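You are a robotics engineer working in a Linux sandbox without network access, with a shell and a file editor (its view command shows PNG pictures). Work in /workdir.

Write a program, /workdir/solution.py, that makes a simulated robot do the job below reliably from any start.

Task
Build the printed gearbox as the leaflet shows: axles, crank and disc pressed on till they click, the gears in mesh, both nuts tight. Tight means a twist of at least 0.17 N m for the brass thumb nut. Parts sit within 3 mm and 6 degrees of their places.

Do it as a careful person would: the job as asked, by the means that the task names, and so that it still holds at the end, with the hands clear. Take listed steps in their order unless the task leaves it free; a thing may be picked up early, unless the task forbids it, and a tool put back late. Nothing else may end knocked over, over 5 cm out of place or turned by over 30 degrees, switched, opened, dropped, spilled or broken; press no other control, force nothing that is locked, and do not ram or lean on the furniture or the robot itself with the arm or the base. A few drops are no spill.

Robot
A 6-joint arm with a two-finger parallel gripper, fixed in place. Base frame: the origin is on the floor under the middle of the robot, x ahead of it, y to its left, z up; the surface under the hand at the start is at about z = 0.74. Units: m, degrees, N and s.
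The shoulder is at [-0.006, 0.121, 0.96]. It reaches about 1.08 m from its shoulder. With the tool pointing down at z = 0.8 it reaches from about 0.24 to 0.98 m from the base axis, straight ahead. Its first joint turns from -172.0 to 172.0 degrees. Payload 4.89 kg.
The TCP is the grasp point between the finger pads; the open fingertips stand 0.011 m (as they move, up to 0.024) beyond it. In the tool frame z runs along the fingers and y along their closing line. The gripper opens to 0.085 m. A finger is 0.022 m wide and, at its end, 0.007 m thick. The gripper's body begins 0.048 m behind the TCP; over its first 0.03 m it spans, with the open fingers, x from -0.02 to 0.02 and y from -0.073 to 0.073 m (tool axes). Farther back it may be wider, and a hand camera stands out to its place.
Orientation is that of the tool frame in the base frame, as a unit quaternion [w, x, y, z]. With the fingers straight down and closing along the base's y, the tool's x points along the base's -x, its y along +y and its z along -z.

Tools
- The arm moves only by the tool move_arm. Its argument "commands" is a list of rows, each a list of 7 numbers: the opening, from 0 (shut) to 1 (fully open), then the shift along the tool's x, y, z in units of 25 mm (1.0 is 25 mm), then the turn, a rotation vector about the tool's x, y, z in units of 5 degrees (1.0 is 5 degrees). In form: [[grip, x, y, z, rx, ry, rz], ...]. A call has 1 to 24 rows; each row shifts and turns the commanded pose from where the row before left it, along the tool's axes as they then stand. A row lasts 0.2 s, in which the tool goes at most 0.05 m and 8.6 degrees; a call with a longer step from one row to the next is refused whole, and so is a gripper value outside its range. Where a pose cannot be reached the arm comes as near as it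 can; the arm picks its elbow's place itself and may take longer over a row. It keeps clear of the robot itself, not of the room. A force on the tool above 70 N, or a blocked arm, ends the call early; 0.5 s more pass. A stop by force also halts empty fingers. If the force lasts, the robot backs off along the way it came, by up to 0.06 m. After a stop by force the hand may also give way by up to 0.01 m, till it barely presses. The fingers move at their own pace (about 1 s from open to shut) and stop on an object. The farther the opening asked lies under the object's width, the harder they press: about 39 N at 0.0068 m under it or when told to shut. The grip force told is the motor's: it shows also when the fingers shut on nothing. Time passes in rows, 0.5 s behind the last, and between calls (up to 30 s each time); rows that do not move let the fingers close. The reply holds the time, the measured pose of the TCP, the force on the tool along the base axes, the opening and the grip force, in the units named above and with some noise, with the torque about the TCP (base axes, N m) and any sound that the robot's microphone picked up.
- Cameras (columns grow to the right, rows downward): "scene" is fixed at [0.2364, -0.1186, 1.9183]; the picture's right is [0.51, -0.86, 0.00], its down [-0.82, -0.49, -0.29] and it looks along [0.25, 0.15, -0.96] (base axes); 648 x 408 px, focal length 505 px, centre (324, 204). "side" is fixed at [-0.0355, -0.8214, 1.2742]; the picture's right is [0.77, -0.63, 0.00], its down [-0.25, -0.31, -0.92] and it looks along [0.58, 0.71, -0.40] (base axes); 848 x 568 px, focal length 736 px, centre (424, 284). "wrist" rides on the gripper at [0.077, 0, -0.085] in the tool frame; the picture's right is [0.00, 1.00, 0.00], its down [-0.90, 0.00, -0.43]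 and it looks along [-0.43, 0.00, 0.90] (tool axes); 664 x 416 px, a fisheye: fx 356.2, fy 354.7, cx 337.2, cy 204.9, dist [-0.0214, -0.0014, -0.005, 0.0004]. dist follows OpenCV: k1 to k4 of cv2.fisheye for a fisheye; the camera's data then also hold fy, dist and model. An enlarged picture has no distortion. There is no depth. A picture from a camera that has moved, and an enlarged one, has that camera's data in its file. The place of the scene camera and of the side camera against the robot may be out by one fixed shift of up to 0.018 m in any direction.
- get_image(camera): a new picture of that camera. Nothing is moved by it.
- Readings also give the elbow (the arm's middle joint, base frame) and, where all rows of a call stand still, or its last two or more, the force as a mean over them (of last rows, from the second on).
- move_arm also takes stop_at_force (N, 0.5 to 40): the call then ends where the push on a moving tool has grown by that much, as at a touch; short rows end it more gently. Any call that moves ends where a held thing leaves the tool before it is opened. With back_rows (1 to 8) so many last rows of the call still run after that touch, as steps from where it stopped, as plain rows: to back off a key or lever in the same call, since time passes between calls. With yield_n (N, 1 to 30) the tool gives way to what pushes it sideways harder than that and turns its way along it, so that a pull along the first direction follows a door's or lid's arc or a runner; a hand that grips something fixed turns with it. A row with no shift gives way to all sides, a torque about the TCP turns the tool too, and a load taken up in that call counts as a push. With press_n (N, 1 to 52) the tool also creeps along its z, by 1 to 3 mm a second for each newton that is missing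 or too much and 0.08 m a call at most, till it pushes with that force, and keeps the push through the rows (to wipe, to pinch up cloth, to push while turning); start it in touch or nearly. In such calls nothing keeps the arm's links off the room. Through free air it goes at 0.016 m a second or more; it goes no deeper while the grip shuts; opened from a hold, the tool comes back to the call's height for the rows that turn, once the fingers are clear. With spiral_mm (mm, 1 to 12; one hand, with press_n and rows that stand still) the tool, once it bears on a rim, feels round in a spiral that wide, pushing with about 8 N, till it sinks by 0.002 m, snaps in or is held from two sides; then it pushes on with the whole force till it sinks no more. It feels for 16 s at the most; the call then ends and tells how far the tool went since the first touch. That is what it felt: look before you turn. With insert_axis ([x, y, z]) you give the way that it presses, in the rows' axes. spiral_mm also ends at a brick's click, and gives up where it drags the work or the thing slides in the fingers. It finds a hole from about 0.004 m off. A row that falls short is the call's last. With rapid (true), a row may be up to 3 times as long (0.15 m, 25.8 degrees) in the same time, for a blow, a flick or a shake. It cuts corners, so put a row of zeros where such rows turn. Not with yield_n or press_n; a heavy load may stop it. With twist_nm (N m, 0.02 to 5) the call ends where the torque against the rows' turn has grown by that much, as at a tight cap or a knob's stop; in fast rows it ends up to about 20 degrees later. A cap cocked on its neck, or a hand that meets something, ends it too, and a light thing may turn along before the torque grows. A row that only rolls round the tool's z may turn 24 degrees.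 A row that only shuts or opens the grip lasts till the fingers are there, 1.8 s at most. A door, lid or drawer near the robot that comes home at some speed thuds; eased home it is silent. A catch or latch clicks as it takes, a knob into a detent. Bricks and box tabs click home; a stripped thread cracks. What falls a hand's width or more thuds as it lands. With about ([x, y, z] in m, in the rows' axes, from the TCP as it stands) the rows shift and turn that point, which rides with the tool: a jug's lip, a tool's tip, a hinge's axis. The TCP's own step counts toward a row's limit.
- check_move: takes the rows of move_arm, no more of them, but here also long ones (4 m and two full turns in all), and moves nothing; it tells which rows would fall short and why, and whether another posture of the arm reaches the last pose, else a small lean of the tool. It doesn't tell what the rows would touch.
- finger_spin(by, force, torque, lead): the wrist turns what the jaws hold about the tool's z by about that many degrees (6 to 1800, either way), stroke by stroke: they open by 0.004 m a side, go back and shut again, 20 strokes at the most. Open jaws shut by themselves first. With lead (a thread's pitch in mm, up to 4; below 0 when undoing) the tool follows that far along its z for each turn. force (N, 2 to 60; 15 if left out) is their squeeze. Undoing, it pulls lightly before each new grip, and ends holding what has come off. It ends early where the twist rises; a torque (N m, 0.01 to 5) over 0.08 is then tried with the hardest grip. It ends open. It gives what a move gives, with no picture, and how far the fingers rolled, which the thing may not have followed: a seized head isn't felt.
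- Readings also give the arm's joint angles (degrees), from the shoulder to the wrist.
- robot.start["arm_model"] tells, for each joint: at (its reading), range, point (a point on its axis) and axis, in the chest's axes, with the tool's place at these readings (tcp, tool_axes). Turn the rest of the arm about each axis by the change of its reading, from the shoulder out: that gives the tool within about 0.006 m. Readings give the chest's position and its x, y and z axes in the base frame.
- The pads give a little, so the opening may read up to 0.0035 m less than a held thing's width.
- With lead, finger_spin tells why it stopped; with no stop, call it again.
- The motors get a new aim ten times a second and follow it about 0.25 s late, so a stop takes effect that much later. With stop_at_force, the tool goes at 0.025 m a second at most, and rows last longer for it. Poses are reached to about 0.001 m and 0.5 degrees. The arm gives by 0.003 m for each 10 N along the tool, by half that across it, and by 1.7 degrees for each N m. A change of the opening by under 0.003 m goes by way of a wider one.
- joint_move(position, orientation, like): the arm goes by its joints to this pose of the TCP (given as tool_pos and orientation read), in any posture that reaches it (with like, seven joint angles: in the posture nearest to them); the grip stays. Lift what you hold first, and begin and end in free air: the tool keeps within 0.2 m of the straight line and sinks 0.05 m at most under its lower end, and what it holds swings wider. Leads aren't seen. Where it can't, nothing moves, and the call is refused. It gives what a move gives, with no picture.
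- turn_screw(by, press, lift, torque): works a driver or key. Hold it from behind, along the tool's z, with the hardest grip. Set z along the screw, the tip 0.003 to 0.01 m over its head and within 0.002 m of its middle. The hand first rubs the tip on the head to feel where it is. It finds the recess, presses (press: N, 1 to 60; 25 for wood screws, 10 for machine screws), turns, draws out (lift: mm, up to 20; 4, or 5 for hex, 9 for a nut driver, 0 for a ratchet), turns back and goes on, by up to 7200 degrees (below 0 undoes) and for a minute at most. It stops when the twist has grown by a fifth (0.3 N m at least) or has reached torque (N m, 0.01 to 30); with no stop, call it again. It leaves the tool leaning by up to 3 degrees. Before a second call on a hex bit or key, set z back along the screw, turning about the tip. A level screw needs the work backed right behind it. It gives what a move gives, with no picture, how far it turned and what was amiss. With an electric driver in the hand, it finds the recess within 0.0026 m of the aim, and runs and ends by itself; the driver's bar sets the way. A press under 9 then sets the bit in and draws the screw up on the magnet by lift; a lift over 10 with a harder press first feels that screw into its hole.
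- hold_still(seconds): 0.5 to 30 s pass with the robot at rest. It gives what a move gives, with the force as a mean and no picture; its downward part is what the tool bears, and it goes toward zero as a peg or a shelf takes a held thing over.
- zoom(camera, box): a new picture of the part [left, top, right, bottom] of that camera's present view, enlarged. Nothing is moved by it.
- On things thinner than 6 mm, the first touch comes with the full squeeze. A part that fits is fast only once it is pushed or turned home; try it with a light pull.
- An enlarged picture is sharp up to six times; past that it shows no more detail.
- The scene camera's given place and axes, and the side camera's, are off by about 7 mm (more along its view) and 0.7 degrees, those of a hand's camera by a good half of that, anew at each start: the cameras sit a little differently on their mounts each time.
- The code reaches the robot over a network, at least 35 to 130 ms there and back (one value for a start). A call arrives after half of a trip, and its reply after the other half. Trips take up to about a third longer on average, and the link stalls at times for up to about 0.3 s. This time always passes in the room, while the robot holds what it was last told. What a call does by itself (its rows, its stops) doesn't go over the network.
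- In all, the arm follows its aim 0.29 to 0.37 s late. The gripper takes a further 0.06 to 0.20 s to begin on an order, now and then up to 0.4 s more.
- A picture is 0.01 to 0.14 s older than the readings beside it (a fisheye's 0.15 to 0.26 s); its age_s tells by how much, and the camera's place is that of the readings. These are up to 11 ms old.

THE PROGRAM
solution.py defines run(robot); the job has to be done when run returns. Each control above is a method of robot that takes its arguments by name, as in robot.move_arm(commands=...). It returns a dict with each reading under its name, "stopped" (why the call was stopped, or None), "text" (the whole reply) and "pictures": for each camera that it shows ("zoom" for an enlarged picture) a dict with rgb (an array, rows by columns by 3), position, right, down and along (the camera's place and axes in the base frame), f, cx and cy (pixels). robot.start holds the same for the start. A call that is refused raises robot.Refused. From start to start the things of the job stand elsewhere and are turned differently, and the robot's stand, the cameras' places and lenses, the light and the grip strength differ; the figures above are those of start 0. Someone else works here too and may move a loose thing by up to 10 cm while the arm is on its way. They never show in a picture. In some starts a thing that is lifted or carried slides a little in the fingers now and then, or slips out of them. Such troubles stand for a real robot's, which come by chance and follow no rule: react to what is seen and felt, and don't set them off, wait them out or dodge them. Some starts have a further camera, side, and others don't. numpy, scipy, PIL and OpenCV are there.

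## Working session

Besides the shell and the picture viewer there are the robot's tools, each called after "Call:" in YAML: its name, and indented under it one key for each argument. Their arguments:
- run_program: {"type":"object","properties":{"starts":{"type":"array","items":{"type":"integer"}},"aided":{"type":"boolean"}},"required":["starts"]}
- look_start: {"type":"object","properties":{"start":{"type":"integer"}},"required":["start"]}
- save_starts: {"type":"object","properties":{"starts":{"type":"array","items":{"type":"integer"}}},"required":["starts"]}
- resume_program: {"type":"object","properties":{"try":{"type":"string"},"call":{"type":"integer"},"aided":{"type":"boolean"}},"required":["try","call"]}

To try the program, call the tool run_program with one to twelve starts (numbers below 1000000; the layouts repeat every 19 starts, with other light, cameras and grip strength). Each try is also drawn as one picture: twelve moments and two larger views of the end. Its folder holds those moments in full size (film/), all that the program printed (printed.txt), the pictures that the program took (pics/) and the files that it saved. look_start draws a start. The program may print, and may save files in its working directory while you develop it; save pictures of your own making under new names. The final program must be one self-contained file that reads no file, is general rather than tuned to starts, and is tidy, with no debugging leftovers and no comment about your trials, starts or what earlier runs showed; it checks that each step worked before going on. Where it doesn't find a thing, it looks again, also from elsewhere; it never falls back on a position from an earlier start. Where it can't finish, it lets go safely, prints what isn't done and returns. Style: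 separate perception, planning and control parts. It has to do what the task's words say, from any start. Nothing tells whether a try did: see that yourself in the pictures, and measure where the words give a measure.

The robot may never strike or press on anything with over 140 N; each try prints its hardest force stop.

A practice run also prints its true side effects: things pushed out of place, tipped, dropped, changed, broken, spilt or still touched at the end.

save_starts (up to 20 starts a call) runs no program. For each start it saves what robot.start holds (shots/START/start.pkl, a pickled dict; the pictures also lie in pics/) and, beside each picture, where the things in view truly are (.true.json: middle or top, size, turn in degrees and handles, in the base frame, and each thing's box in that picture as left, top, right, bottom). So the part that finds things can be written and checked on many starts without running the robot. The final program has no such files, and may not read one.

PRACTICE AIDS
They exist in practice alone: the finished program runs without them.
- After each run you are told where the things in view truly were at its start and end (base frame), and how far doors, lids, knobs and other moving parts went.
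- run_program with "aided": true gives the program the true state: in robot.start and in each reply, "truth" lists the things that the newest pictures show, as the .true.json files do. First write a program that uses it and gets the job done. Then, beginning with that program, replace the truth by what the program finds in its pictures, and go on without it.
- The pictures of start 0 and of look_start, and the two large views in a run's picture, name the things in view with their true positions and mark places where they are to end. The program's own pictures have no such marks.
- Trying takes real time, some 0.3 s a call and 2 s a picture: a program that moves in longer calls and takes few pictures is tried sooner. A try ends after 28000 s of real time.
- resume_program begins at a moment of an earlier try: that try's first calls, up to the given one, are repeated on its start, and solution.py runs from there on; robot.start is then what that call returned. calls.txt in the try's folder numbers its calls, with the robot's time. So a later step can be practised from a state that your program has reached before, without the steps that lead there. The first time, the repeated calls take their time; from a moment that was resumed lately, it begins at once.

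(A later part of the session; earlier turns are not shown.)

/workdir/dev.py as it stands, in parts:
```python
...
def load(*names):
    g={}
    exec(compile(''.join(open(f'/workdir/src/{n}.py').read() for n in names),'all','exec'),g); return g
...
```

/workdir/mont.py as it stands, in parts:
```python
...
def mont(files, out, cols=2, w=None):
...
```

```bash
cd /workdir && cat src/a_head.py src/b_geom.py src/c_view.py
```

```text
"""Builds the printed gearbox in the order of its leaflet.

Geometry    solid models of the parts, the fixtures and the hand
Perception  the hand camera finds things by colour and fits the models to their edges
Planning    reach, clearance, viewpoints and grips
Control     motions of the arm, and the picking and fitting of the parts

Lengths are in metres unless they are marked MM; angles are in degrees.
"""
from dataclasses import dataclass, field
from functools import cached_property, lru_cache

import cv2
import numpy as np
from scipy.optimize import least_squares
from scipy.spatial.transform import Rotation

MM = 0.001
UP = np.array([0.0, 0.0, 1.0])


# ======================================================================== geometry

def rotation(vector):
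    """Matrix of a rotation vector given in degrees."""
    return cv2.Rodrigues(np.radians(np.asarray(vector, float)))[0]


def rotation_vector(matrix):
    return Rotation.from_matrix(matrix[:3, :3]).as_rotvec(degrees=True)


def frame(position=(0, 0, 0), yaw=0.0, axes=None):
    pose = np.eye(4)
    pose[:3, :3] = rotation(UP * yaw) if axes is None else axes
    pose[:3, 3] = position
    return pose


def inverse(pose):
    return frame(-pose[:3, :3].T @ pose[:3, 3], axes=pose[:3, :3].T)


def apply(pose, points):
    return np.asarray(points, float) @ pose[:3, :3].T + pose[:3, 3]


def shifted(pose, offset):
    return frame(offset) @ pose


def turned(pose, vector, centre):
    """The pose turned by a rotation vector about a point."""
    turn = rotation(vector)
    return frame(centre - turn @ centre, axes=turn) @ pose


def heading(vector):
    return float(np.degrees(np.arctan2(vector[1], vector[0])))


def direction(yaw):
    return np.array([np.cos(np.radians(yaw)), np.sin(np.radians(yaw)), 0.0])


def wrap(angle, period=360.0):
    return (angle + period / 2) % period - period / 2


def tilt(pose):
    """Angle between the z axis of a pose and the vertical."""
    return float(np.degrees(np.arccos(np.clip(pose[2, 2], -1, 1))))


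def length(vector):
    return np.linalg.norm(vector, axis=-1)


class Solid:
    """An upright prism between two heights; it is given in millimetres."""

    def __init__(self, half, low, high, centre=(0, 0), round_=False, drawn=True):
        self.half, self.centre = np.array(half) * MM, np.array(centre) * MM
        self.low, self.high, self.round, self.drawn = low * MM, high * MM, round_, drawn

    def outline(self):
        """Points along the rim and their outward normals."""
        if self.round:
            angle = np.linspace(0, 2 * np.pi, int(np.clip(self.half[0] * 5000, 24, 72)), False)
            normals = np.stack([np.cos(angle), np.sin(angle)], 1)
            return self.centre + normals * self.half, normals
        points, normals = [], []
        for normal in np.array([[1, 0], [0, 1], [-1, 0], [0, -1]]):
            along = normal[::-1] * self.half
            run = np.linspace(-0.88, 0.88, int(np.clip(length(along) * 700, 4, 50)))
            points.append(self.centre + normal * self.half + run[:, None] * along)
            normals.append(np.tile(normal, (len(run), 1)))
        return np.vstack(points), np.vstack(normals).astype(float)

    def distance(self, points):
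        """Horizontal distance of points from the footprint, negative inside it."""
        offset = points[..., :2] - self.centre
        if self.round:
            return length(offset) - self.half[0]
        outside = abs(offset) - self.half
        return length(np.maximum(outside, 0)) + np.minimum(outside.max(-1), 0)

    def hides(self, points, eye, skin=0.3 * MM):
        """Which of the lines from the points to the eye pass through the solid."""
        start = points - np.r_[self.centre, (self.low + self.high) / 2]
        ray = eye - points + 1e-12
        half = np.r_[self.half, (self.high - self.low) / 2] - skin
        first, second = (-half - start) / ray, (half - start) / ray
        enter, leave = np.minimum(first, second).max(1), np.maximum(first, second).min(1)
        if self.round:
            square = (ray[:, :2] ** 2).sum(1)
            nearest = -(start[:, :2] * ray[:, :2]).sum(1) / square
            spread = nearest ** 2 - ((start[:, :2] ** 2).sum(1) - half[0] ** 2) / square
            chord = np.sqrt(np.maximum(spread, 0))
            enter, leave = np.maximum(enter, nearest - chord), np.minimum(leave, nearest + chord)
        return np.maximum(enter, 0) < np.minimum(leave, 1)


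def cylinder(radius, low, high, centre=(0, 0), drawn=True):
    return Solid((radius, radius), low, high, centre, True, drawn)


def block(half_x, half_y, low, high, centre=(0, 0), drawn=True):
    return Solid((half_x, half_y), low, high, centre, False, drawn)


class Cog(Solid):
    """A toothed wheel of module 2 with a tooth on the x axis."""

    def __init__(self, teeth, low, high):
        super().__init__((teeth - 2.5,) * 2, low, high, round_=True)
        self.teeth = teeth

    def outline(self):
        root = self.half[0] / MM
        flank = [(root + 1.5, 1.2, 0.1, 1), (root + 3.3, 0.85, 0.3, 0.95)]
        tooth = np.array(flank + [(x, -y, nx, -ny) for x, y, nx, ny in flank] + [(root + 4.5, 0, 1, 0)])
        pitch = 360 / self.teeth
        gap = direction(pitch / 2)[:2]
        tooth = np.vstack([tooth, np.r_[gap * root, gap]])
        turns = [rotation(UP * pitch * k)[:2, :2].T for k in range(self.teeth)]
        return np.vstack([tooth[:, :2] @ t for t in turns]) * MM, np.vstack([tooth[:, 2:] @ t for t in turns])

    def distance(self, points):
        return super().distance(points) - 4.5 * MM


@dataclass(eq=False)
class Model:
    """The shape of a thing: solids, and outlines (holes, prints) marked on their faces."""
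    name: str
    colour: str
    solids: list
    marks: list = field(default_factory=list)    # (solid, height in mm, +1 on an upper face or -1 on a lower one)
    period: float = 0.0                          # the turn after which it looks the same; 0 if it is round

    @cached_property
    def height(self):
        return max(solid.high for solid in self.solids)

    @cached_property
    def radius(self):
        return max(length(solid.outline()[0]).max() for solid in self.solids)

    @cached_property
    def rims(self):
        """All rims as rows of: point, outward normal, facing, and whether a wall starts there."""
        rims = [(s, z, facing, 1) for s in self.solids if s.drawn for z, facing in ((s.high, 1), (s.low, -1))]
        rims += [(s, z * MM, facing, 0) for s, z, facing in self.marks]
        rows = []
        for solid, z, facing, walled in rims:
            points, normals = solid.outline()
            one = np.ones((len(points), 1))
            rows.append(np.hstack([points, one * z, normals, one * 0, one * facing, one * walled]))
        return np.vstack(rows)

    def edges(self, eye):
        """Points, tangents and weights of the edges that face an eye given in the model's frame."""
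        points, normals, facing, walled = self.rims[:, :3], self.rims[:, 3:6], self.rims[:, 6], self.rims[:, 7] > 0
        face = (eye[2] - points[:, 2]) * facing > 0
        wall = (((eye - points) * normals).sum(1) > 0) & walled
        shown = face | wall
        found = [(points[shown], np.cross(UP, normals[shown]), np.where(face & wall, 0.3, 1.0)[shown])]
        for solid in self.solids:
            away = eye[:2] - solid.centre
            if solid.round and solid.drawn and not isinstance(solid, Cog) and length(away) > 1.5 * solid.half[0]:
                spread = np.degrees(np.arccos(solid.half[0] / length(away)))
                count = int((solid.high - solid.low) * min(1.0, length(away) / abs(eye[2] - solid.high)) / (1.5 * MM))
                heights = np.linspace(solid.low, solid.high, count + 2)[1:-1]
                for side in (-spread, spread):
                    foot = np.r_[solid.centre, 0] + direction(heading(away) + side) * solid.half[0]
                    found.append((foot + heights[:, None] * UP, np.tile(UP, (count, 1)), np.ones(count)))
        return [np.concatenate(column) for column in zip(*found)]


@dataclass(eq=False)
class Thing:
    """A model at a pose."""
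    model: Model
    pose: np.ndarray
    match: float = 0.0

    @property
    def position(self):
        return self.pose[:3, 3]

    @property
    def middle(self):
        return apply(self.pose, UP * self.model.height / 2)

    def at(self, pose):
        return Thing(self.model, pose, self.match)

    def hides(self, points, eye):
        back = inverse(self.pose)
        points, eye = apply(back, points), apply(back, eye)
        return np.any([solid.hides(points, eye) for solid in self.model.solids], axis=0)


# ======================================================================== perception

CAMERA_ON_TOOL = frame((0.0768, 0, -0.0844), axes=np.array([[0, -0.9026, -0.4305], [1, 0, 0], [0, -0.4305, 0.9026]]))


def mount_error(numbers):
    return frame(numbers[:3], axes=rotation(numbers[3:]))


class View:
    """A picture with its camera; `blockers` are things that may hide what is looked for."""

    def __init__(self, picture, mount=np.eye(4), blockers=()):
        self.rgb = picture["rgb"]
        left, _, right = np.linalg.svd(np.array([picture["right"], picture["down"], picture["along"]], float).T)
        self.stated = frame(picture["position"], axes=left @ right)
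        self.focal = np.array([picture["f"], picture.get("fy", picture["f"])])
        self.centre = np.array([picture["cx"], picture["cy"]]) - 0.5
        self.fisheye = picture.get("dist")
        self.size = np.array(self.rgb.shape[1::-1])
        self.blockers = list(blockers)
        self.contrasts = {}
        self.remount(mount)

    def remount(self, mount):
        self.pose = self.stated @ mount
        self.eye = self.pose[:3, 3]

    def bend(self, angle):
        return angle * np.polyval([*self.fisheye[::-1], 1], angle * angle)

    def project(self, points):
        local = (points - self.eye) @ self.pose[:3, :3]
        if self.fisheye is None:
            scale = 1 / np.maximum(local[..., 2], 1e-4)
        else:
            across = np.hypot(local[..., 0], local[..., 1]) + 1e-9
            scale = self.bend(np.minimum(np.arctan2(across, local[..., 2]), 1.5)) / across
        return local[..., :2] * scale[..., None] * self.focal + self.centre

    def at_height(self, pixels, z):
        """Where the rays through the pixels meet the level z."""
        flat = (np.asarray(pixels, float) - self.centre) / self.focal
        if self.fisheye is not None:
            bent = length(flat)[..., None] + 1e-9
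            angles = np.linspace(0, 1.4, 200)
            flat = flat / bent * np.tan(np.interp(bent, self.bend(angles), angles))
        rays = np.concatenate([flat, np.ones_like(flat[..., :1])], -1) @ self.pose[:3, :3].T
        return self.eye + rays * (z - self.eye[2]) / np.minimum(rays[..., 2:], -1e-3)

    def pixel(self, point):
        """The length that one pixel covers at a point."""
        return length(point - self.eye) / self.focal[0]

    def covers(self, pixels, border=3):
        return ((pixels > border) & (pixels < self.size - 1 - border)).all(-1)

    @cached_property
    def balanced(self):
        """The picture with its colour cast taken out."""
        image = cv2.GaussianBlur(self.rgb.astype(np.float32), (0, 0), 0.8)
        some = image[::6, ::6].reshape(-1, 3) + 1
        grey = some[(some.min(1) > 0.78 * some.max(1)) & (some.min(1) > 35)]
        cast = np.median(grey / grey.mean(1, keepdims=True), axis=0) if len(grey) > 50 else np.ones(3)
        return image / cast.astype(np.float32)

    @cached_property
    def features(self):
        """Brightness and two colour differences, all free of the exposure."""
        red, green, blue = cv2.split(self.balanced)
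        level = (red + green + blue) / 3 + 20
        return cv2.merge([np.log(level), (red - green) / level, ((red + green) / 2 - blue) / level])

    def sample(self, image, pixels):
        return cv2.remap(image, pixels.astype(np.float32), None, cv2.INTER_LINEAR, borderMode=cv2.BORDER_REPLICATE)

    def contrast(self, level):
        """Edge strength (0 to 1) in eight directions, in a picture reduced by 2 ** level."""
        if level not in self.contrasts:
            image = self.features
            for _ in range(level):
                image = cv2.pyrDown(image)
            across, down = cv2.Sobel(image, -1, 1, 0) / 4, cv2.Sobel(image, -1, 0, 1) / 4
            xx, xy, yy = (across * across).sum(2), (across * down).sum(2), (down * down).sum(2)
            strength = np.sqrt(xx + yy)
            strength /= strength + 0.08
            angle = np.arctan2(2 * xy, xx - yy)
            self.contrasts[level] = np.stack([strength * np.maximum(np.cos(angle - k * np.pi / 4), 0) for k in range(8)])
        return self.contrasts[level]

    def edges(self, thing, border=3):
        """The edges of a thing that show: points, their pixels, normals in the picture and weights."""
        points, tangents, weights = thing.model.edges(apply(inverse(thing.pose), self.eye))
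        points, tangents = apply(thing.pose, points), tangents @ thing.pose[:3, :3].T
        pixels = self.project(points)
        shown = self.covers(pixels, border) & ~thing.hides(points, self.eye)
        for blocker in self.blockers:
            if shown.any():
                shown[shown] = ~blocker.hides(points[shown], self.eye)
        points, pixels = points[shown], pixels[shown]
        along = self.project(points + tangents[shown] * 1e-4) - pixels
        normals = along[:, ::-1] * [1, -1] / (length(along)[:, None] + 1e-12)
        return points, pixels, normals, weights[shown]

    def nearest_edges(self, pixels, normals, reach):
        """For each pixel, the offset along its normal to the likeliest edge within reach, and its contrast."""
        steps = np.arange(-np.ceil(reach) - 1.5, np.ceil(reach) + 1.6, 0.5)
        profile = self.sample(self.features, pixels[:, None] + normals[:, None] * steps[:, None])
        slope = length(profile[:, 4:] - profile[:, :-4])
        before, peak, after = slope[:, :-2], slope[:, 1:-1], slope[:, 2:]
        steps = steps[3:-3]
        merit = np.where((peak >= before) & (peak >= after), peak, 0)
        best = (merit / (merit + 0.15) * np.exp(-0.7 * (steps / reach) ** 2)).argmax(1)
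        pick = np.arange(len(best)), best
        curve = np.minimum(before[pick] - 2 * peak[pick] + after[pick], -1e-6)
        return steps[best] + 0.25 * np.clip((before[pick] - after[pick]) / curve, -2, 2), merit[pick]


def certainty(contrast):
    return np.clip((contrast - 0.015) / 0.05, 0, 1)


def sweep(views, thing, offsets, step):
    """How well the thing's edges meet edges in the pictures when it is shifted by each offset."""
    total, weight = np.zeros(len(offsets)), 1e-9
    for view in views:
        points, pixels, normals, weights = view.edges(thing)
        if len(points) < 8:
            continue
        some = np.unique(np.linspace(0, len(points) - 1, 110).astype(int))
        level = int(np.clip(np.round(np.log2(step / view.pixel(points[len(points) // 2]) / 1.2)), 0, 4))
        contrast = view.contrast(level)
        planes = np.round(np.arctan2(normals[some, 1], normals[some, 0]) * 8 / np.pi).astype(int) % 8
        where = np.round(view.project(points[some] + offsets[:, None]) / 2 ** level).astype(int)
        columns, rows = where[..., 0].clip(0, contrast.shape[2] - 1), where[..., 1].clip(0, contrast.shape[1] - 1)
        total += contrast[planes, rows, columns] @ weights[some] * len(points) / len(some)
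        weight += weights.sum()
    return total / weight


def grid(reach, step, axes=((1, 0, 0), (0, 1, 0))):
    """Offsets that fill a disc in the plane of two axes."""
    run = np.arange(-np.ceil(reach / step), np.ceil(reach / step) + 0.5) * step
    flat = np.stack(np.meshgrid(run, run), -1).reshape(-1, 2)
    return flat[length(flat) <= reach + step / 2] @ np.array(axes, float)


def search(views, things, offsets, step):
    """The best of several trial poses, each shifted by all the offsets."""
    best = None
    for thing in things:
        scores = sweep(views, thing, offsets, step)
        if best is None or scores.max() > best.match:
            best = Thing(thing.model, shifted(thing.pose, offsets[scores.argmax()]), scores.max())
    return best


def refine(views, thing, freedom, reach=2 * MM, axes=np.eye(3)):
    """Fits a thing to the edges near it. `freedom` gives the expected shift (mm) and turn about `axes`."""
    scale = np.array(freedom, float) * np.r_[[MM] * 3, [np.pi / 180] * 3]
    moved = np.zeros(6)
    for share in (1, 1, 0.6, 0.4, 0.25, 0.15, 0.15):
        rows, errors, weights, widths = [np.zeros((0, 6))], [[]], [[]], [[]]
        for view in views:
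            points, pixels, normals, weight = view.edges(thing)
            if len(points) < 4:
                continue
            span = max(2.0, reach * share / view.pixel(thing.middle))
            offset, contrast = view.nearest_edges(pixels, normals, span)
            pull = np.stack([((view.project(points + axis * 1e-5) - pixels) * normals).sum(1) for axis in axes.T], 1) * 1e5
            rows.append(np.hstack([pull, np.cross((points - thing.middle) @ axes, pull)]) * scale)
            errors.append(offset)
            weights.append(weight * certainty(contrast) * 0.3)
            widths.append(np.full(len(offset), span / 2.5))
        rows, errors, weights, widths = map(np.concatenate, (rows, errors, weights, widths))
        step = np.zeros(6)
        for _ in range(4):
            trust = weights / (1 + ((errors - rows @ step) / widths) ** 2) / widths ** 2
            step = np.linalg.solve(rows.T @ (rows * trust[:, None]) + np.eye(6), rows.T @ (errors * trust) - moved)
        moved += step
        step *= scale
        thing = thing.at(shifted(turned(thing.pose, axes @ np.degrees(step[3:]), thing.middle), axes @ step[:3]))
    thing.match = agreement(views, thing)
    return thing


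def agreement(views, thing, slack=0.35 * MM):
    """The share of the thing's visible edges that the pictures show in their places."""
    met, total = 0.0, 3.0
    for view in views:
        _, pixels, normals, weights = view.edges(thing)
        if len(pixels):
            span = max(1.2, slack / view.pixel(thing.middle))
            offset, contrast = view.nearest_edges(pixels, normals, span)
            _, lengthwise = view.nearest_edges(pixels, normals[:, ::-1] * [1, -1], 0.5)
            met += (weights * certainty(contrast) * (abs(offset) <= span) * (contrast > lengthwise)).sum()
            total += weights.sum()
    return met / total
```

```bash
cd /workdir && cat lib0.py e2.py dev.py mont.py t8.py
```

```text
import numpy as np, pickle, time
from scipy.spatial.transform import Rotation as Rot
np.set_printoptions(suppress=True,linewidth=200)
MOUNT=np.array([0.0768,0,-0.0836])
def down(yaw, pitch=0.0, roll=0.0):
    return Rot.from_euler('z',yaw,degrees=True).as_matrix()@np.diag([-1.,1,-1])@Rot.from_euler('yx',[pitch,roll],degrees=True).as_matrix()
def qmat(q): return Rot.from_quat([q[1],q[2],q[3],q[0]]).as_matrix()
class Arm:
    def __init__(s,robot):
        s.r=robot; s.take(robot.start); s.grip=min(1,robot.start['finger_gap']/0.085); s.log=[]
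    def take(s,r):
        s.last=r
        if 'tool_pos' in r:
            s.p=np.array(r['tool_pos']); s.R=qmat(r['orientation'])
            j=r['joint angles']; y=np.degrees(np.arctan2(-s.R[0,1],s.R[1,1])); s.yaw=y+360*round((j[0]-j[6]-y)/360)
        return r
    def rows(s,p,yaw,pitch,roll,step):
        L0=Rot.from_matrix(down(s.yaw).T@s.R).as_rotvec(); L1=Rot.from_matrix(down(0).T@down(0,pitch,roll)).as_rotvec()
        n=int(max(1,np.ceil(np.linalg.norm(p-s.p)/step),np.ceil((np.hypot(yaw-s.yaw,np.degrees(np.linalg.norm(L1-L0))))/7.5)))
        out=[];Rk=s.R
        for k in range(1,n+1):
            Rn=down(s.yaw+(yaw-s.yaw)*k/n)@Rot.from_rotvec(L0+(L1-L0)*k/n).as_matrix()
            out.append([s.grip,*(Rk.T@(p-s.p)/n/0.025),*(np.degrees(Rot.from_matrix(Rk.T@Rn).as_rotvec())/5)])
            Rk=Rn
        return [[float(v) for v in r] for r in out]
    def go(s,p,yaw,pitch=0,roll=0,grip=None,step=0.045,still=1,show=False,**kw):
        p=np.array(p,float); R=down(yaw,pitch,roll)
        if grip is not None: s.grip=grip
        rows=s.rows(p,yaw,pitch,roll,step)+[[s.grip,0,0,0,0,0,0]]*still
        while rows:
            r=s.take(s.r.move_arm(commands=rows[:24],**kw)); rows=rows[24:]
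            if r['stopped']: break
        s.err=s.p-p
        if show or r['stopped'] or np.linalg.norm(s.err)>0.006: print('go',np.round(p,4),'err',np.round(s.err*1000,1),np.round(np.degrees(Rot.from_matrix(s.R@R.T).as_rotvec()),2),'F',r['ft_force'],'gap',r['finger_gap'],r['finger_force'],'t',r['time'],r['stopped'])
        return r
    def pic(s,box=None,cam='wrist',tag=''):
        r=s.r.get_image(camera=cam) if box is None else s.r.zoom(camera=cam,box=[int(v) for v in box])
        p=dict(r['pictures']['zoom' if box is not None else cam]); p['p']=s.p; p['R']=s.R; p['tag']=tag; p['gap']=s.r and s.last['finger_gap']
        s.log.append(p); return p
    def save(s,n='log.pkl'): pickle.dump(s.log,open(n,'wb'))
def run(robot):
    a=Arm(robot); T=robot.start['truth']; t0=time.time()
    base=[t for t in T if t['name']=='gearbox base'][0]
    bar=[t for t in T if t['name']=='bridge bar'][0]
    tyaw=bar['yaw']+90
    B=np.array([*base['centre'][:2],0.764])
    def aim(P,R,d):
        ax=R@np.array([-0.25,0,0.968])
        return np.array(P)-ax*d-R@MOUNT
    y0=np.degrees(np.arctan2(B[1],B[0]))
    for k,(yaw,pi,ro) in enumerate(((0,-15,0),(0,30,0),(80,15,20),(140,0,0),(-80,15,-20),(0,0,0))):
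        a.go(aim(B,down(y0+yaw,pi,ro),0.27),y0+yaw,pi,ro,still=2)
        a.pic([150,0,525,290],tag='cal')
    P=B+[0,0,0.13]
    for k in range(6):
        a.go(P,y0,still=k%3,show=True)
    for d in ([1,0,0],)*5+([-1,0,0],)*5+([0,1,0],)*4+([0,-1,0],)*4+([0,0,1],)*3+([0,0,-1],)*3:
        p=a.p.copy()
        a.take(robot.move_arm(commands=[[1,*map(float,a.R.T@np.array(d)*0.4/25),0,0,0],[1,0,0,0,0,0,0]]))
        print(d,np.round((a.p-p)*1000,1))
    for g in (0.75,0.5,0.35,0.2,0.1,0.0,1.0):
        a.take(robot.move_arm(commands=[[g,0,0,0,0,0,0]])); print(g,a.last['finger_gap'],a.last['finger_force'],a.last['time'])
        a.pic([150,130,525,416],tag='fing')
    items=[(t['name'],t['centre'],t['foot_top_z'][1]) for t in T if t['name']!='gearbox base']
    if abs(B[0]-0.403)<0.002:
        items+=[('disc',[0.422,-0.197],.77),('crank',[0.323,-0.277],.77),('nut',[0.486,0.475],.75),('nut',[0.79,0.24],.75)]
    seen=set()
    for n,c,top in sorted(items,key=lambda i:i[1][1]):
        if n in seen and n not in('nut','bridge pillar','short spacer','medium spacer'): continue
        seen.add(n)
        for yaw,d in ((0,0.27),(70,0.2)):
            R=down(tyaw+yaw); P=[c[0],c[1],top]
            ax=R@np.array([-0.43,0,0.903]); p=np.array(P)-ax*d-R@MOUNT; p[2]=max(p[2],0.87)
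            a.go(p,tyaw+yaw,still=2)
            a.pic([150,0,525,290] if (n=='bridge bar' or (n=='steel axle' and yaw==0)) else [247,115,427,295],tag=n)
            if yaw==0: a.pic(tag='full '+n)
    a.save(); print('.'*2500)
import pickle, glob, cv2, numpy as np
from mont import mont
np.set_printoptions(suppress=True,linewidth=200,precision=4)
def load(*names):
    g={}
    exec(compile(''.join(open(f'/workdir/src/{n}.py').read() for n in names),'all','exec'),g); return g
def overlay(view,things,crop=None,size=640):
    im=view.rgb[:,:,::-1].copy()
    E=[view.edges(t) for t in things]
    px=np.vstack([e[1] for e in E]+[np.zeros((0,2))]); w=np.concatenate([e[3] for e in E]+[[]])
    lo=np.zeros(2); k=1.0
    if crop and len(px):
        c=(px.min(0)+px.max(0))/2; h=np.ptp(px,axis=0).max()/2*crop; lo=c-h; k=size/(2*h)
        im=cv2.warpAffine(im,np.array([[k,0,-lo[0]*k],[0,k,-lo[1]*k]]),(size,size),flags=cv2.INTER_CUBIC)
    for p,ww in zip((px-lo)*k,w): cv2.circle(im,(int(p[0]*16),int(p[1]*16)),14,(0,255,0) if ww>.5 else (255,255,0),-1,cv2.LINE_AA,4)
    return im
import sys, cv2, numpy as np
def mont(files, out, cols=2, w=None):
    ims=[cv2.imread(f) if isinstance(f,str) else f for f in files]
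    if w is None: w=ims[0].shape[1]
    ims=[cv2.resize(i,(w,int(i.shape[0]*w/i.shape[1])),interpolation=cv2.INTER_AREA) for i in ims]
    h=max(i.shape[0] for i in ims)
    rows=(len(ims)+cols-1)//cols
    M=np.zeros((rows*h,cols*w,3),np.uint8)
    for k,i in enumerate(ims):
        M[(k//cols)*h:(k//cols)*h+i.shape[0],(k%cols)*w:(k%cols+1)*w]=i
    cv2.imwrite(out,M)
if __name__=='__main__':
    mont(sys.argv[4:],sys.argv[1],int(sys.argv[2]),int(sys.argv[3]))
from dev import *
globals().update(load('a_head','b_geom','c_view'))
PITCH=38.8
BASE=Model('base','black',[block(116,33,-14,0),],[(cylinder(4.2,0,0,((k-1.5)*PITCH,0)),0,1) for k in range(4)]+[(block(30,5.5,0,0,(-75,-26)),0,1)],360)
def calib(V,base,mount=np.zeros(6),fs=False):
    x=np.r_[base.position,heading(base.pose[:,0]),mount,0]
    f0=[v.focal.copy() for v in V]
    def put(x):
        for v,f in zip(V,f0): v.remount(mount_error(x[4:10])); v.focal=f*(1+x[10])
        return base.at(frame(x[:3],x[3]))
    for reach in (14,10,6,4,2,2,2):
        b=put(x);obs=[]
        for v in V:
            P,px,n,w=v.edges(b);o,c=v.nearest_edges(px,n,reach)
            obs.append((apply(inverse(b.pose),P),px+n*o[:,None],n,(w>.5)*certainty(c)))
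        def res(x):
            b=put(x)
            return np.concatenate([((v.project(apply(b.pose,P))-px)*n).sum(1)*w for v,(P,px,n,w) in zip(V,obs)]+[x[4:7]/0.005,x[7:10]/0.4,x[10:]/(0.01 if fs else 1e-6)])
        s=least_squares(res,x,loss='cauchy',f_scale=max(.3,reach/5),x_scale=np.r_[[1e-3]*3,.1,[1e-3]*3,[.1]*3,1e-3]);x=s.x
    b=put(x)
    print(x[:4],x[4:7]*1000,x[7:],np.median(abs(s.fun[s.fun!=0])))
    print('  per view',[np.round((refine([v],b,[5,5,0,0,0,0],1*MM).position-b.position)[:2]*1000,2).tolist() for v in V])
    return x
if __name__=='__main__':
  out={}
  for st,b in ((0,(0.403,-0.026,21)),(1,(0.584,0.17,-14)),(4,(0.578,0.091,12))):
    L=pickle.load(open(f'runs/005_start{st}/log.pkl','rb'))
    P=[p for p in L if p['tag']=='cal']+([p for p in pickle.load(open('runs/003_start0/log.pkl','rb')) if 'dist' not in p] if st==0 else [])
    base=Thing(BASE,frame((b[0],b[1],.761),b[2]))
    for fs in (0,1):
        x=calib([View(p) for p in P],base,fs=fs)
        if not fs: out[st]=x
  pickle.dump(out,open('cal005.pkl','wb'))
```

```bash
cd /workdir && cat t9.py t10.py && ls start0/pics runs/005_start0 && cat start0/pics/000_wrist.json
```

```text
from dev import *
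from t8 import *
import sys
L=pickle.load(open('runs/005_start0/log.pkl','rb')); cal=mount_error(pickle.load(open('cal005.pkl','rb'))[0][4:10])
def score(V,t,s=0.3*MM):
    a=b=0
    for v in V:
        P,px,n,w=v.edges(t);k=v.pixel(t.middle);o,c=v.nearest_edges(px,n,max(2,3*s/k))
        a+=(w*certainty(c)*np.exp(-(o*k/s)**2)).sum();b+=w.sum()
    return a/b
def tube(r,h,b): return Model('','',[cylinder(r,0,h)],[(cylinder(b,0,0),h,1),(cylinder(b,0,0),0,-1)])
def double(h,b): return Model('','',[Cog(26,0,h/2),Cog(12,h/2,h)],[(cylinder(b,0,0),h,1)],180)
def tall(n,h0,r,h,b): return Model('','',[Cog(n,0,h0),cylinder(r,h0,h)],[(cylinder(b,0,0),h,1)],360/n)
def disc(r,h0,h,r0,r1,w):
    return Model('','',[cylinder(12.5,0,h0),cylinder(r,h0,h)],[(block((r1-r0)/2,w,0,0,(s*(r0+r1)/2,0)),h,1) for s in(1,-1)],60)
def crank(r,h0,h1,w,x0,x1,hx,hr,h2): return Model('','',[cylinder(r,0,h0),block((x1-x0)/2,w,h0,h1,((x0+x1)/2,0)),cylinder(hr,h1,h2,(hx,0))],[],360)
def bar(hl,hw,s,r0,r1,r2): return Model('','',[block(hl,hw,0,8)],[(cylinder(r,0,0,(k*x,0)),8,1) for x,r in((s,r0),(58.2,r1),(19.4,r2)) for k in(1,-1)],180)
def axle(r,c,rt): return Model('','',[cylinder(r,17,70-c),cylinder(rt,70-c,70)],[])
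Z=0.7413
jobs=[('blue',(13,15),double,[18,4.4],(.674,-.499,Z),120),('red',(22,24),lambda *a:tall(26,*a),[8,8.75,39,4.4],(.587,-.27,Z+.006),-106),
('pinion',(31,33),lambda *a:tall(12,*a),[17,8.75,66,4.4],(.689,.014,Z),88),('med',(34,36),tube,[8.75,18,4.4],(.425,.09,Z),0),('long',(37,39),tube,[8.75,27,4.4],(.703,.104,Z),0),
('short',(40,42),tube,[8.75,9,4.4],(.526,.104,Z),0),('pillar',(58,60),tube,[8.75,46,3.4],(.654,.487,Z),0),('nut',(46,48),tube,[12,10,3.1],(.79,.24,Z),0),('nut',(55,57),tube,[12,10,3.1],(.486,.475,Z),0),
('disc',(25,27),disc,[25,15,22,5,21,2.5],(.422,-.197,Z),0),('crank',(16,18),crank,[12.5,15,21,7.5,-25,37,28,6.5,41],(.315,-.274,Z),-97),
('bar',(19,21),bar,[116,15,104,3.5,9.5,4.6],(.695,-.274,Z+.018),-88),('axle',(52,54),axle,[4,1.2,2.8],(.666,.395,Z+.006),0)]
ims=[]
for name,idx,mk,p,pos,yaw in jobs:
    V=[View(L[i],cal) for i in idx]; p=np.array(p,float); m=mk(*p)
    ys=[yaw] if not m.period else (np.arange(0,60,3) if name=='disc' else yaw+np.arange(-4,5,1))
    t=search(V,[Thing(m,frame(pos,y)) for y in ys],grid(0.02 if name in('nut','disc','crank') else .004,0.001),0.001)
    fr=[3,3,0.01,0,0,3 if m.period else 0]
    t=refine(V,t,fr)
    for st,s in ((1,.8),(1,.6),(.5,.4),(.25,.3),(.1,.3)):
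        best=score(V,t,s*MM)
        for i in range(len(p)):
            for d in (st,-st):
                while True:
                    q=p.copy();q[i]+=d;u=Thing(mk(*q),t.pose)
                    if st>=.25: u=refine(V,u,fr,1*MM)
                    sc=score(V,u,s*MM)
                    if sc>best+1e-4: best,p,t=sc,q,u
                    else: break
        t=refine(V,t,fr,1*MM)
    f=refine(V,t,[3,3,3,0,0,fr[5]],1*MM)
    print(name,p.round(2),t.position,round(heading(t.pose[:,0]),1),round(best,2),round(t.match,2),'free dz',round((f.position-t.position)[2]*1000,2))
    ims.append(overlay(V[1],[t],1.15,380))
mont(ims,'v/c.png',5)
from dev import *
from t8 import *
import json
src=open('t9.py').read()
exec(src[:src.index("Z=0.7413")])
def J(n):
    p=json.load(open(f'runs/002_start0/pics/{n}.json')); p['rgb']=cv2.imread(f'runs/002_start0/pics/{n}.png')[:,:,::-1].copy(); return p
v=View(J('001_zoom')); uv=np.array([(126,357),(508,549),(698,118),(270,22)])
def cor(x):
    T=frame((x[0],x[1],.74),x[2]);a=np.radians(x[5])
    return apply(T,[[h*np.sin(a),y,h*np.cos(a)] for h,y in((0,x[3]/2),(0,-x[3]/2),(x[4],-x[3]/2),(x[4],x[3]/2))])
s=least_squares(lambda x:(v.project(cor(x))-uv).ravel(),[.77,0,0,.4,.3,30]);print('leaflet',s.x,s.fun)
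print('stand',v.at_height([[690,475],[508,549]],.74))
Z=0.7392
def side(n,t):
    v=View(J(n)); u=search([v],[t],grid(.04,.001),.001); u=refine([v],u,[5,5,0,0,0,0])
    v.stated=shifted(v.stated,t.position-u.position); v.remount(np.eye(4)); print('side',t.position-u.position,u.match); return v
def crank(r,h0,h1,w,x0,hx,hr,h2,h3): return Model('','',[cylinder(r,0,h0),block((hx-x0)/2,w,h3,h1,((x0+hx)/2,0)),cylinder(w,h3,h1,(hx,0)),cylinder(hr,h1,h2,(hx,0))],[],360)
def disc(r,h0,h,r0,r1,w,rh):
    return Model('','',[cylinder(rh,0,h0),cylinder(r,h0,h)],[(block((r1-r0)/2,w,0,0,(s*(r0+r1)/2,0)),h,1) for s in(1,-1)],60)
def tray(hx,hy,h,t,rx,rl,rw,rh): return Model('','',[block(hx,hy,0,h),block(rw,rl,h,rh,(rx,0))],[(block(hx-t,hy-t,0,0),h,1)],360)
def tray2(hx,hy,h,t,rx,rl,ry,rw): return Model('','',[block(hx,hy,0,h)]+[block(rl,rw,h,18,(rx,k*ry)) for k in(1,-1)],[(block(hx-t,hy-t,0,0),h,1)],360)
def base(hx,hy,h,s,r,top): return Model('','',[block(hx,hy,0,h),block(116,33,h,22)]+[cylinder(r,22,top,(k*s,0)) for k in(1,-1)],[(cylinder(4.2,0,0,((k-1.5)*PITCH,0)),22,1) for k in range(4)]+[(block(30,5.5,0,0,(-75,-26)),22,1)],360)
jobs=[('blue',(13,15),double,[18,4.3],(.674,-.499,Z),1),('red',(22,24),lambda *a:tall(26,*a),[8,8.9,39,4.3],(.587,-.27,Z+.006),-100),
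('pinion',(31,33),lambda *a:tall(12,*a),[17,8.9,66,4.3],(.689,.014,Z),88),('nut',(46,48),tube,[12.3,11,3.3],(.7925,.24,Z),0),
('disc',(25,27),disc,[26,17,24,6.3,23.3,2.5,12.5],(.4194,-.195,Z),57),('crank',(16,18),crank,[12.8,17,23,7.8,-23,34,6,42,17],(.314,-.271,Z),-97),
('bar',(19,21),bar,[116,15,104,3.5,9.75,4.4],(.695,-.274,Z+.018),-88),('axle',(52,54),axle,[4,1.2,2.8],(.666,.275,Z+.006),0),
('tray',(52,53,54,47,56,57),tray,[109,144,12,6,68,105,11,22],(.597,.305,Z),0),('tray2',(19,20,21,23,26,29),tray2,[109,144,12,6,92,20,80,4],(.612,-.276,Z),2),
('base',range(6),base,[120,40,6,104,3,90],(.4021,-.0258,Z),20.7)]
ims=[];sv=None
for name,idx,mk,p,pos,yaw in jobs:
    V=[View(L[i],cal) for i in idx]; p=np.array(p,float); m=mk(*p)
    if name=='crank': V.append(sv)
    ys=[yaw] if not m.period else yaw+np.arange(-2,2.5,1)
    t=search(V,[Thing(m,frame(pos,y)) for y in ys],grid(.012 if name[:4] in('cran','tray') else .004,0.001),0.001)
    fr=[3,3,0.01,0,0,3 if m.period else 0]
    t=refine(V,t,fr)
    if name=='disc': sv=side('010_zoom',t); V.append(sv)
    for st,s in ((1,.8),(1,.6),(.5,.4),(.25,.3)):
        best=score(V,t,s*MM)
        for i in range(len(p)):
            for d in (st,-st):
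                while True:
                    q=p.copy();q[i]+=d;u=Thing(mk(*q),t.pose)
                    if len(V)<4: u=refine(V,u,fr,1*MM)
                    sc=score(V,u,s*MM)
                    if sc>best+1e-4: best,p,t=sc,q,u
                    else: break
        t=refine(V,t,fr,1*MM)
    f=refine(V,t,[3,3,3,0,0,fr[5]],1*MM)
    print(name,p.round(2),t.position,round(heading(t.pose[:,0]),1),round(best,2),round(t.match,2),'free dz',round((f.position-t.position)[2]*1000,2))
    if name in('blue','crank','axle','disc'): ims.append(overlay(V[-1],[t],1.15,480))
    if name in('crank','tray','tray2','base'): ims.append(overlay(V[1 if name in('crank','base') else 0],[t],1.15,480))
mont(ims,'v/c.png',4)
runs/005_start0:
calls.txt
film
film.png
log.pkl
pics
printed.txt
solution.py

start0/pics:
000_scene.json
000_scene.png
000_side.json
000_side.png
000_wrist.json
000_wrist.png
{"position": [0.2861, 0.3169, 1.1274], "right": [0.001, 1.0, -0.0007], "down": [0.9026, -0.0007, 0.4305], "along": [0.4305, -0.001, -0.9026], "f": 356.2, "cx": 337.2, "cy": 204.9, "fy": 354.7, "dist": [-0.0214, -0.0014, -0.005, 0.0004], "model": "fisheye", "age_s": 0.203}
```

View /workdir/start0/pics/000_scene.png

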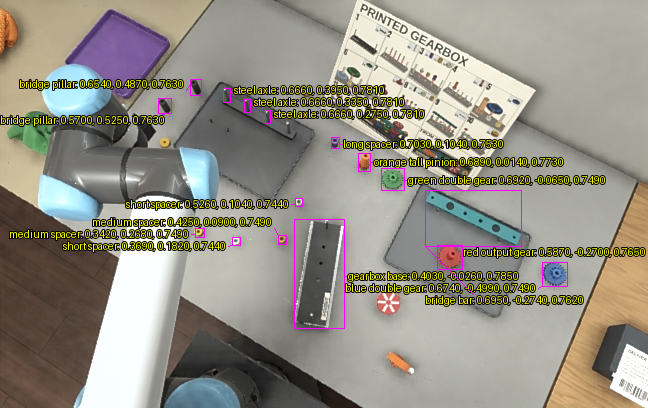

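View /workdir/start0/pics/000_side.png

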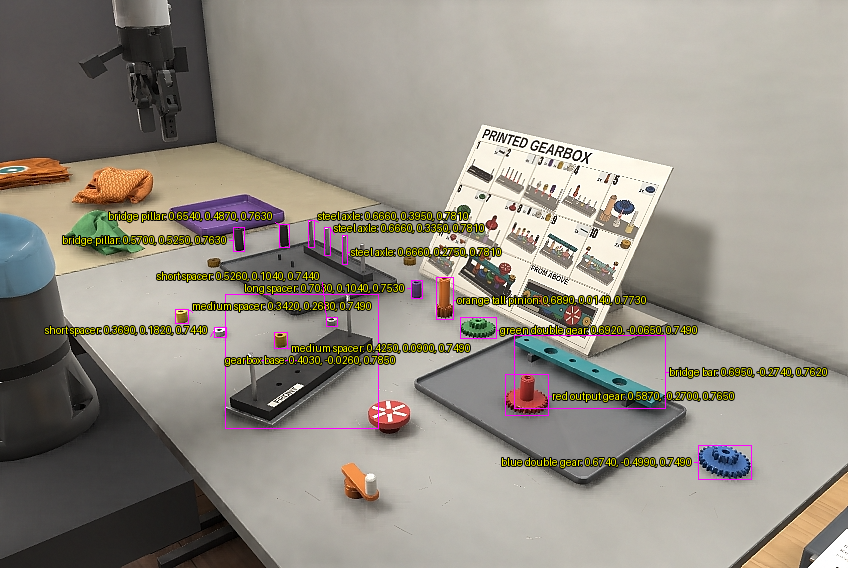

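```bash
cd /workdir && ls runs/002_start0/pics | grep png; python -c "
import pickle
L=pickle.load(open('runs/005_start0/log.pkl','rb'))
print([(i,p['tag']) for i,p in enumerate(L)])
s=pickle.load(open('shots/0/start.pkl','rb'))
print(s.keys()); print(s['arm_model']); print(s['text'])
"
```

```text
000_scene.png
000_side.png
000_wrist.png
001_zoom.png
002_zoom.png
003_zoom.png
004_zoom.png
005_zoom.png
006_zoom.png
007_zoom.png
008_zoom.png
009_zoom.png
010_zoom.png
011_zoom.png
012_zoom.png
013_zoom.png
014_zoom.png
[(0, 'cal'), (1, 'cal'), (2, 'cal'), (3, 'cal'), (4, 'cal'), (5, 'cal'), (6, 'fing'), (7, 'fing'), (8, 'fing'), (9, 'fing'), (10, 'fing'), (11, 'fing'), (12, 'fing'), (13, 'blue double gear'), (14, 'full blue double gear'), (15, 'blue double gear'), (16, 'crank'), (17, 'full crank'), (18, 'crank'), (19, 'bridge bar'), (20, 'full bridge bar'), (21, 'bridge bar'), (22, 'red output gear'), (23, 'full red output gear'), (24, 'red output gear'), (25, 'disc'), (26, 'full disc'), (27, 'disc'), (28, 'green double gear'), (29, 'full green double gear'), (30, 'green double gear'), (31, 'orange tall pinion'), (32, 'full orange tall pinion'), (33, 'orange tall pinion'), (34, 'medium spacer'), (35, 'full medium spacer'), (36, 'medium spacer'), (37, 'long spacer'), (38, 'full long spacer'), (39, 'long spacer'), (40, 'short spacer'), (41, 'full short spacer'), (42, 'short spacer'), (43, 'short spacer'), (44, 'full short spacer'), (45, 'short spacer'), (46, 'nut'), (47, 'full nut'), (48, 'nut'), (49, 'medium spacer'), (50, 'full medium spacer'), (51, 'medium spacer'), (52, 'steel axle'), (53, 'full steel axle'), (54, 'steel axle'), (55, 'nut'), (56, 'full nut'), (57, 'nut'), (58, 'bridge pillar'), (59, 'full bridge pillar'), (60, 'bridge pillar'), (61, 'bridge pillar'), (62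, 'full bridge pillar'), (63, 'bridge pillar')]
dict_keys(['stopped', 'text', 'time', 'tool_pos', 'orientation', 'ft_force', 'moment', 'finger_gap', 'finger_force', 'joint angles', 'elbow', 'chest position', 'chest axes', 'pictures', 'arm_model'])
{'at': [28.36, -8.54, 0.0, 112.5, 103.96, 90.0, 28.36], 'range': [[-170.0, 170.0], [-95.0, 112.0], [0.0, 0.0], [2.0, 164.0], [-66.0, 273.0], [-170.0, 170.0], [-175.0, 175.0]], 'point': [[0.06, 0.0, 0.0], [-0.0056, 0.1214, 0.0], [-0.0056, 0.1214, 0.0], [0.0011, -0.0238, 0.4203], [0.3359, 0.1569, 0.3257], [0.2755, 0.2686, 0.3257], [0.3635, 0.3162, 0.2257]], 'axis': [[0.0, 0.0, 1.0], [-0.4751, 0.8799, 0.0], [0.0, 0.0, 0.0], [-0.4751, 0.8799, 0.0], [0.4751, -0.8799, 0.0], [-0.8799, -0.4751, 0.0], [0.0, 0.0, -1.0]], 'slides': [False, False, False, False, False, False, False], 'tcp': [0.3635, 0.3162, 0.0837], 'tool_axes': [[-1.0, -0.0001, 0.0], [-0.0001, 1.0, 0.0], [0.0, 0.0, -1.0]]}
time: 0.0
tool_pos: [0.3632, 0.3161, 1.0438]
orientation: [0.0, 0.0, 1.0, 0.0]
ft_force: [0.2, -0.2, 0.3]
moment: [-0.02, -0.01, 0.02]
finger_gap: 0.0851
finger_force: 0.1
joint angles: [28.4, -8.5, 0.0, 112.5, 104.0, 90.0, 28.4]
elbow: [0.0007, -0.0224, 1.3777]
chest position: [0.0, 0.0, 0.9601]
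chest axes: [[1.0, 0.0, 0.0], [0.0, 1.0, 0.0], [0.0, 0.0, 1.0]]
```

```bash
cd /workdir && python mont.py v/a.png 2 800 runs/002_start0/pics/00{1,2,3,4}_zoom.png && python mont.py v/b.png 3 560 runs/002_start0/pics/00{5,6,7,8,9}_zoom.png runs/002_start0/pics/010_zoom.png
```

```text
(no output)
```

View /workdir/v/a.png

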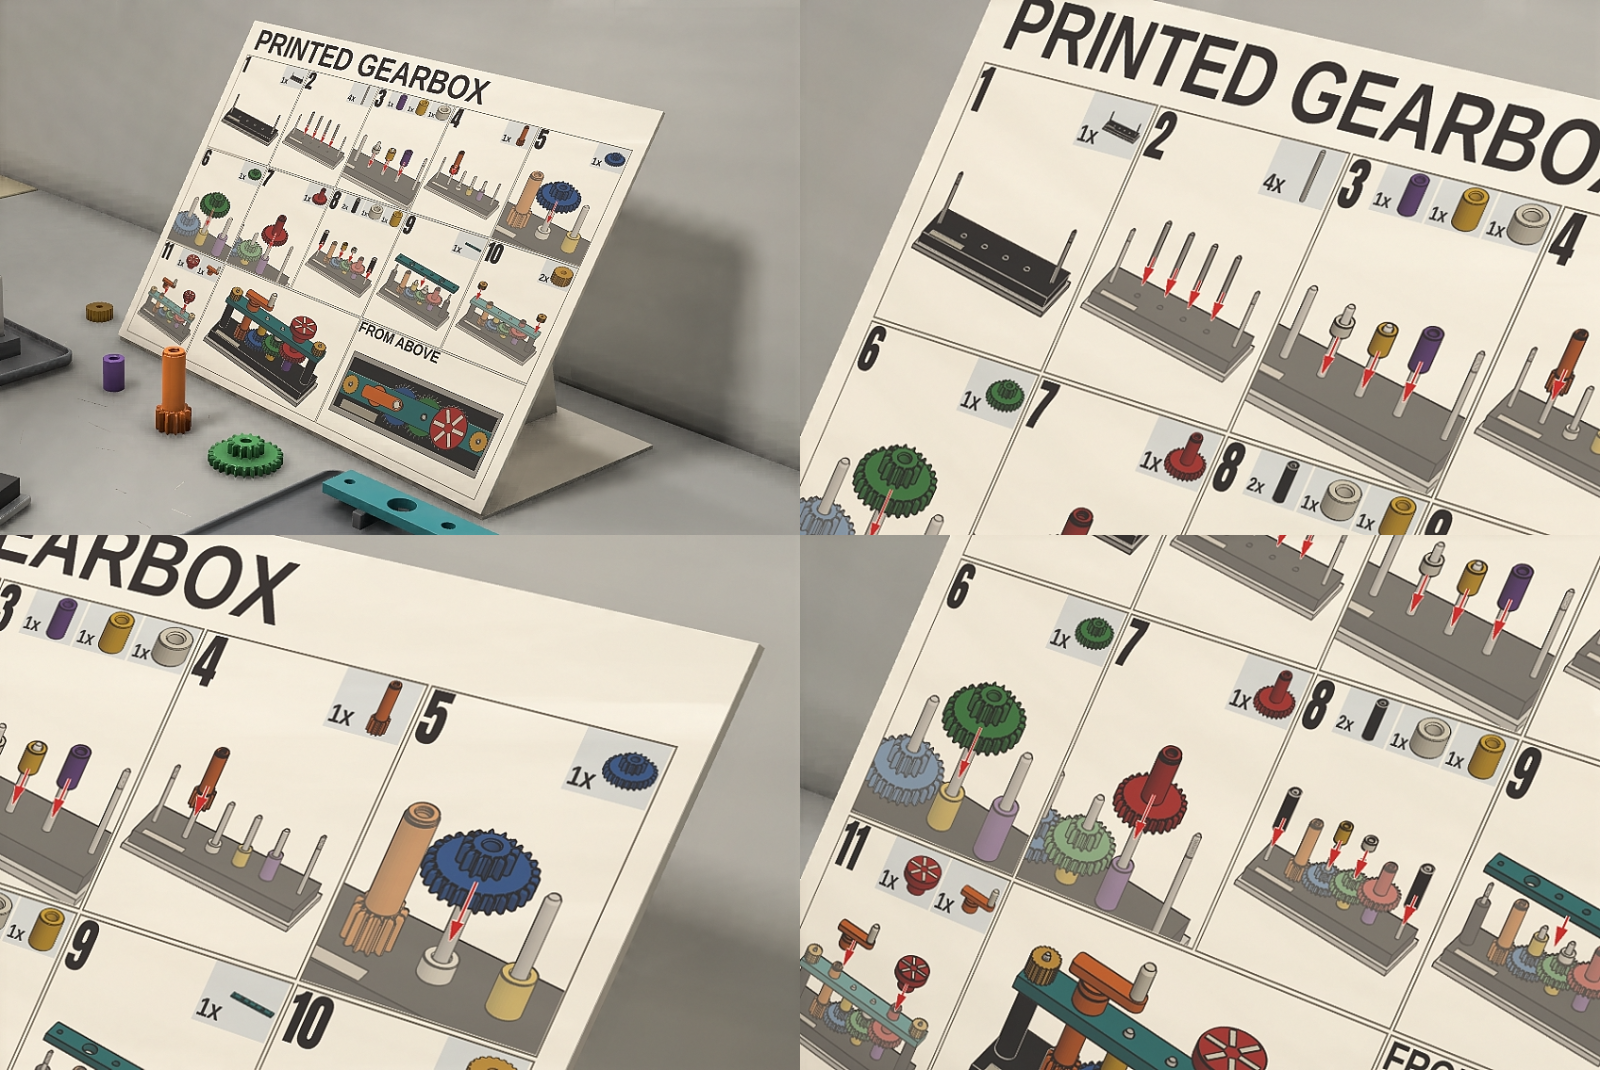

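```bash
cd /workdir && cat > t11.py <<'E'
from dev import *
L=pickle.load(open('runs/005_start0/log.pkl','rb'))
ims=[L[i]['rgb'][:,:,::-1] for i in (6,8,9,11,12,35)]
print([L[i]['gap'] for i in range(6,13)])
mont(ims,'v/a.png',3,520)
for k in range(19):
    s=pickle.load(open(f'shots/{k}/start.pkl','rb')); m=s['arm_model']; P=np.array(m['point']);u=np.array(m['axis'][1])
    print(k,P[0],s['chest position'],round((P[5]-P[0])@u,4),round((P[4]-P[0])@u,4),s['tool_pos'],s['orientation'],list(s['pictures']), s['joint angles'][5])
E
python t11.py; ls runs/005_start0/film
```

```text
[0.0643, 0.0424, 0.0304, 0.017, 0.0084, 0.0, 0.0852]
0 [0.06 0.   0.  ] [0.0, 0.0, 0.9601] 0.134 0.007 [0.3632, 0.3161, 1.0438] [0.0, 0.0, 1.0, 0.0] ['scene', 'wrist', 'side'] 90.0
1 [0.06 0.   0.  ] [-0.0, -0.0001, 0.9599] 0.134 0.007 [0.2846, 0.3464, 1.0329] [-0.001, -0.001, 1.0, 0.0] ['scene', 'wrist', 'side'] 90.0
2 [0.06 0.   0.  ] [0.0, 0.0, 0.9602] 0.134 0.007 [0.5328, 0.323, 1.0304] [0.0, 0.0, 1.0, 0.0] ['scene', 'wrist', 'side'] 90.0
3 [0.06 0.   0.  ] [-0.0, -0.0002, 0.9599] 0.134 0.007 [0.4385, 0.4337, 1.0132] [0.0, 0.0, 1.0, 0.0] ['scene', 'wrist', 'side'] 90.0
4 [0.06 0.   0.  ] [0.0, -0.0, 0.9599] 0.134 0.007 [0.3879, 0.3495, 1.0245] [0.0, 0.0, 1.0, 0.0] ['scene', 'wrist', 'side'] 90.0
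5 [0.06 0.   0.  ] [-0.0, 0.0001, 0.9599] 0.134 0.007 [0.2699, -0.3923, 1.0378] [0.0, 0.0, 1.0, 0.0] ['scene', 'wrist', 'side'] 90.0
6 [0.06 0.   0.  ] [0.0001, -0.0002, 0.96] 0.134 0.007 [0.4647, -0.1667, 1.0659] [0.0, 0.0, 1.0, 0.0] ['scene', 'wrist', 'side'] 90.0
7 [0.06 0.   0.  ] [0.0, -0.0, 0.96] 0.134 0.007 [0.4205, 0.2087, 1.0493] [0.0, 0.0, 1.0, 0.0] ['scene', 'wrist', 'side'] 90.0
8 [0.06 0.   0.  ] [-0.0, 0.0003, 0.9598] 0.134 0.007 [0.55, -0.2862, 0.9867] [0.0, 0.0, 1.0, 0.0] ['scene', 'wrist', 'side'] 90.0
9 [0.06 0.   0.  ] [0.0001, -0.0, 0.9601] 0.134 0.007 [0.3651, 0.4604, 1.0099] [0.0, -0.001, 1.0, 0.0] ['scene', 'wrist', 'side'] 90.0
10 [0.06 0.   0.  ] [-0.0, -0.0, 0.96] 0.134 0.007 [0.3995, -0.3143, 1.0895] [0.0, -0.001, 1.0, 0.0] ['scene', 'wrist', 'side'] 90.0
11 [0.06 0.   0.  ] [-0.0, -0.0, 0.96] 0.134 0.007 [0.4604, -0.1829, 1.013] [0.0, -0.001, 1.0, 0.0] ['scene', 'wrist', 'side'] 90.0
12 [0.06 0.   0.  ] [0.0001, -0.0001, 0.96] 0.134 0.007 [0.5046, 0.2438, 0.9872] [0.0, 0.0, 1.0, 0.0] ['scene', 'wrist', 'side'] 90.0
13 [0.06 0.   0.  ] [-0.0001, -0.0, 0.96] 0.134 0.0071 [0.4086, 0.3196, 0.9984] [0.0, 0.0, 1.0, 0.0] ['scene', 'wrist', 'side'] 90.0
14 [0.06 0.   0.  ] [-0.0, 0.0001, 0.9599] 0.1339 0.007 [0.3593, 0.4064, 1.0354] [0.0, 0.0, 1.0, 0.0] ['scene', 'wrist', 'side'] 90.0
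15 [0.06 0.   0.  ] [-0.0, -0.0, 0.96] 0.134 0.007 [0.5414, 0.1004, 1.009] [0.0, 0.0, 1.0, 0.0] ['scene', 'wrist', 'side'] 90.0
16 [0.06 0.   0.  ] [-0.0002, -0.0, 0.9598] 0.134 0.007 [0.558, -0.0547, 1.0917] [0.0, 0.0, 1.0, 0.0] ['scene', 'wrist', 'side'] 90.0
17 [0.06 0.   0.  ] [0.0001, 0.0, 0.9601] 0.134 0.0069 [0.5582, 0.0527, 1.0522] [0.0, 0.0, 1.0, 0.0] ['scene', 'wrist', 'side'] 90.0
18 [0.06 0.   0.  ] [-0.0002, 0.0001, 0.9601] 0.134 0.007 [0.3437, 0.2657, 1.0611] [0.0, 0.0, 1.0, 0.0] ['scene', 'wrist', 'side'] 90.0
00_0s.png
01_12s.png
02_30s.png
03_42s.png
04_60s.png
05_71s.png
06_91s.png
07_105s.png
08_125s.png
09_142s.png
10_173s.png
11_186s.png
```

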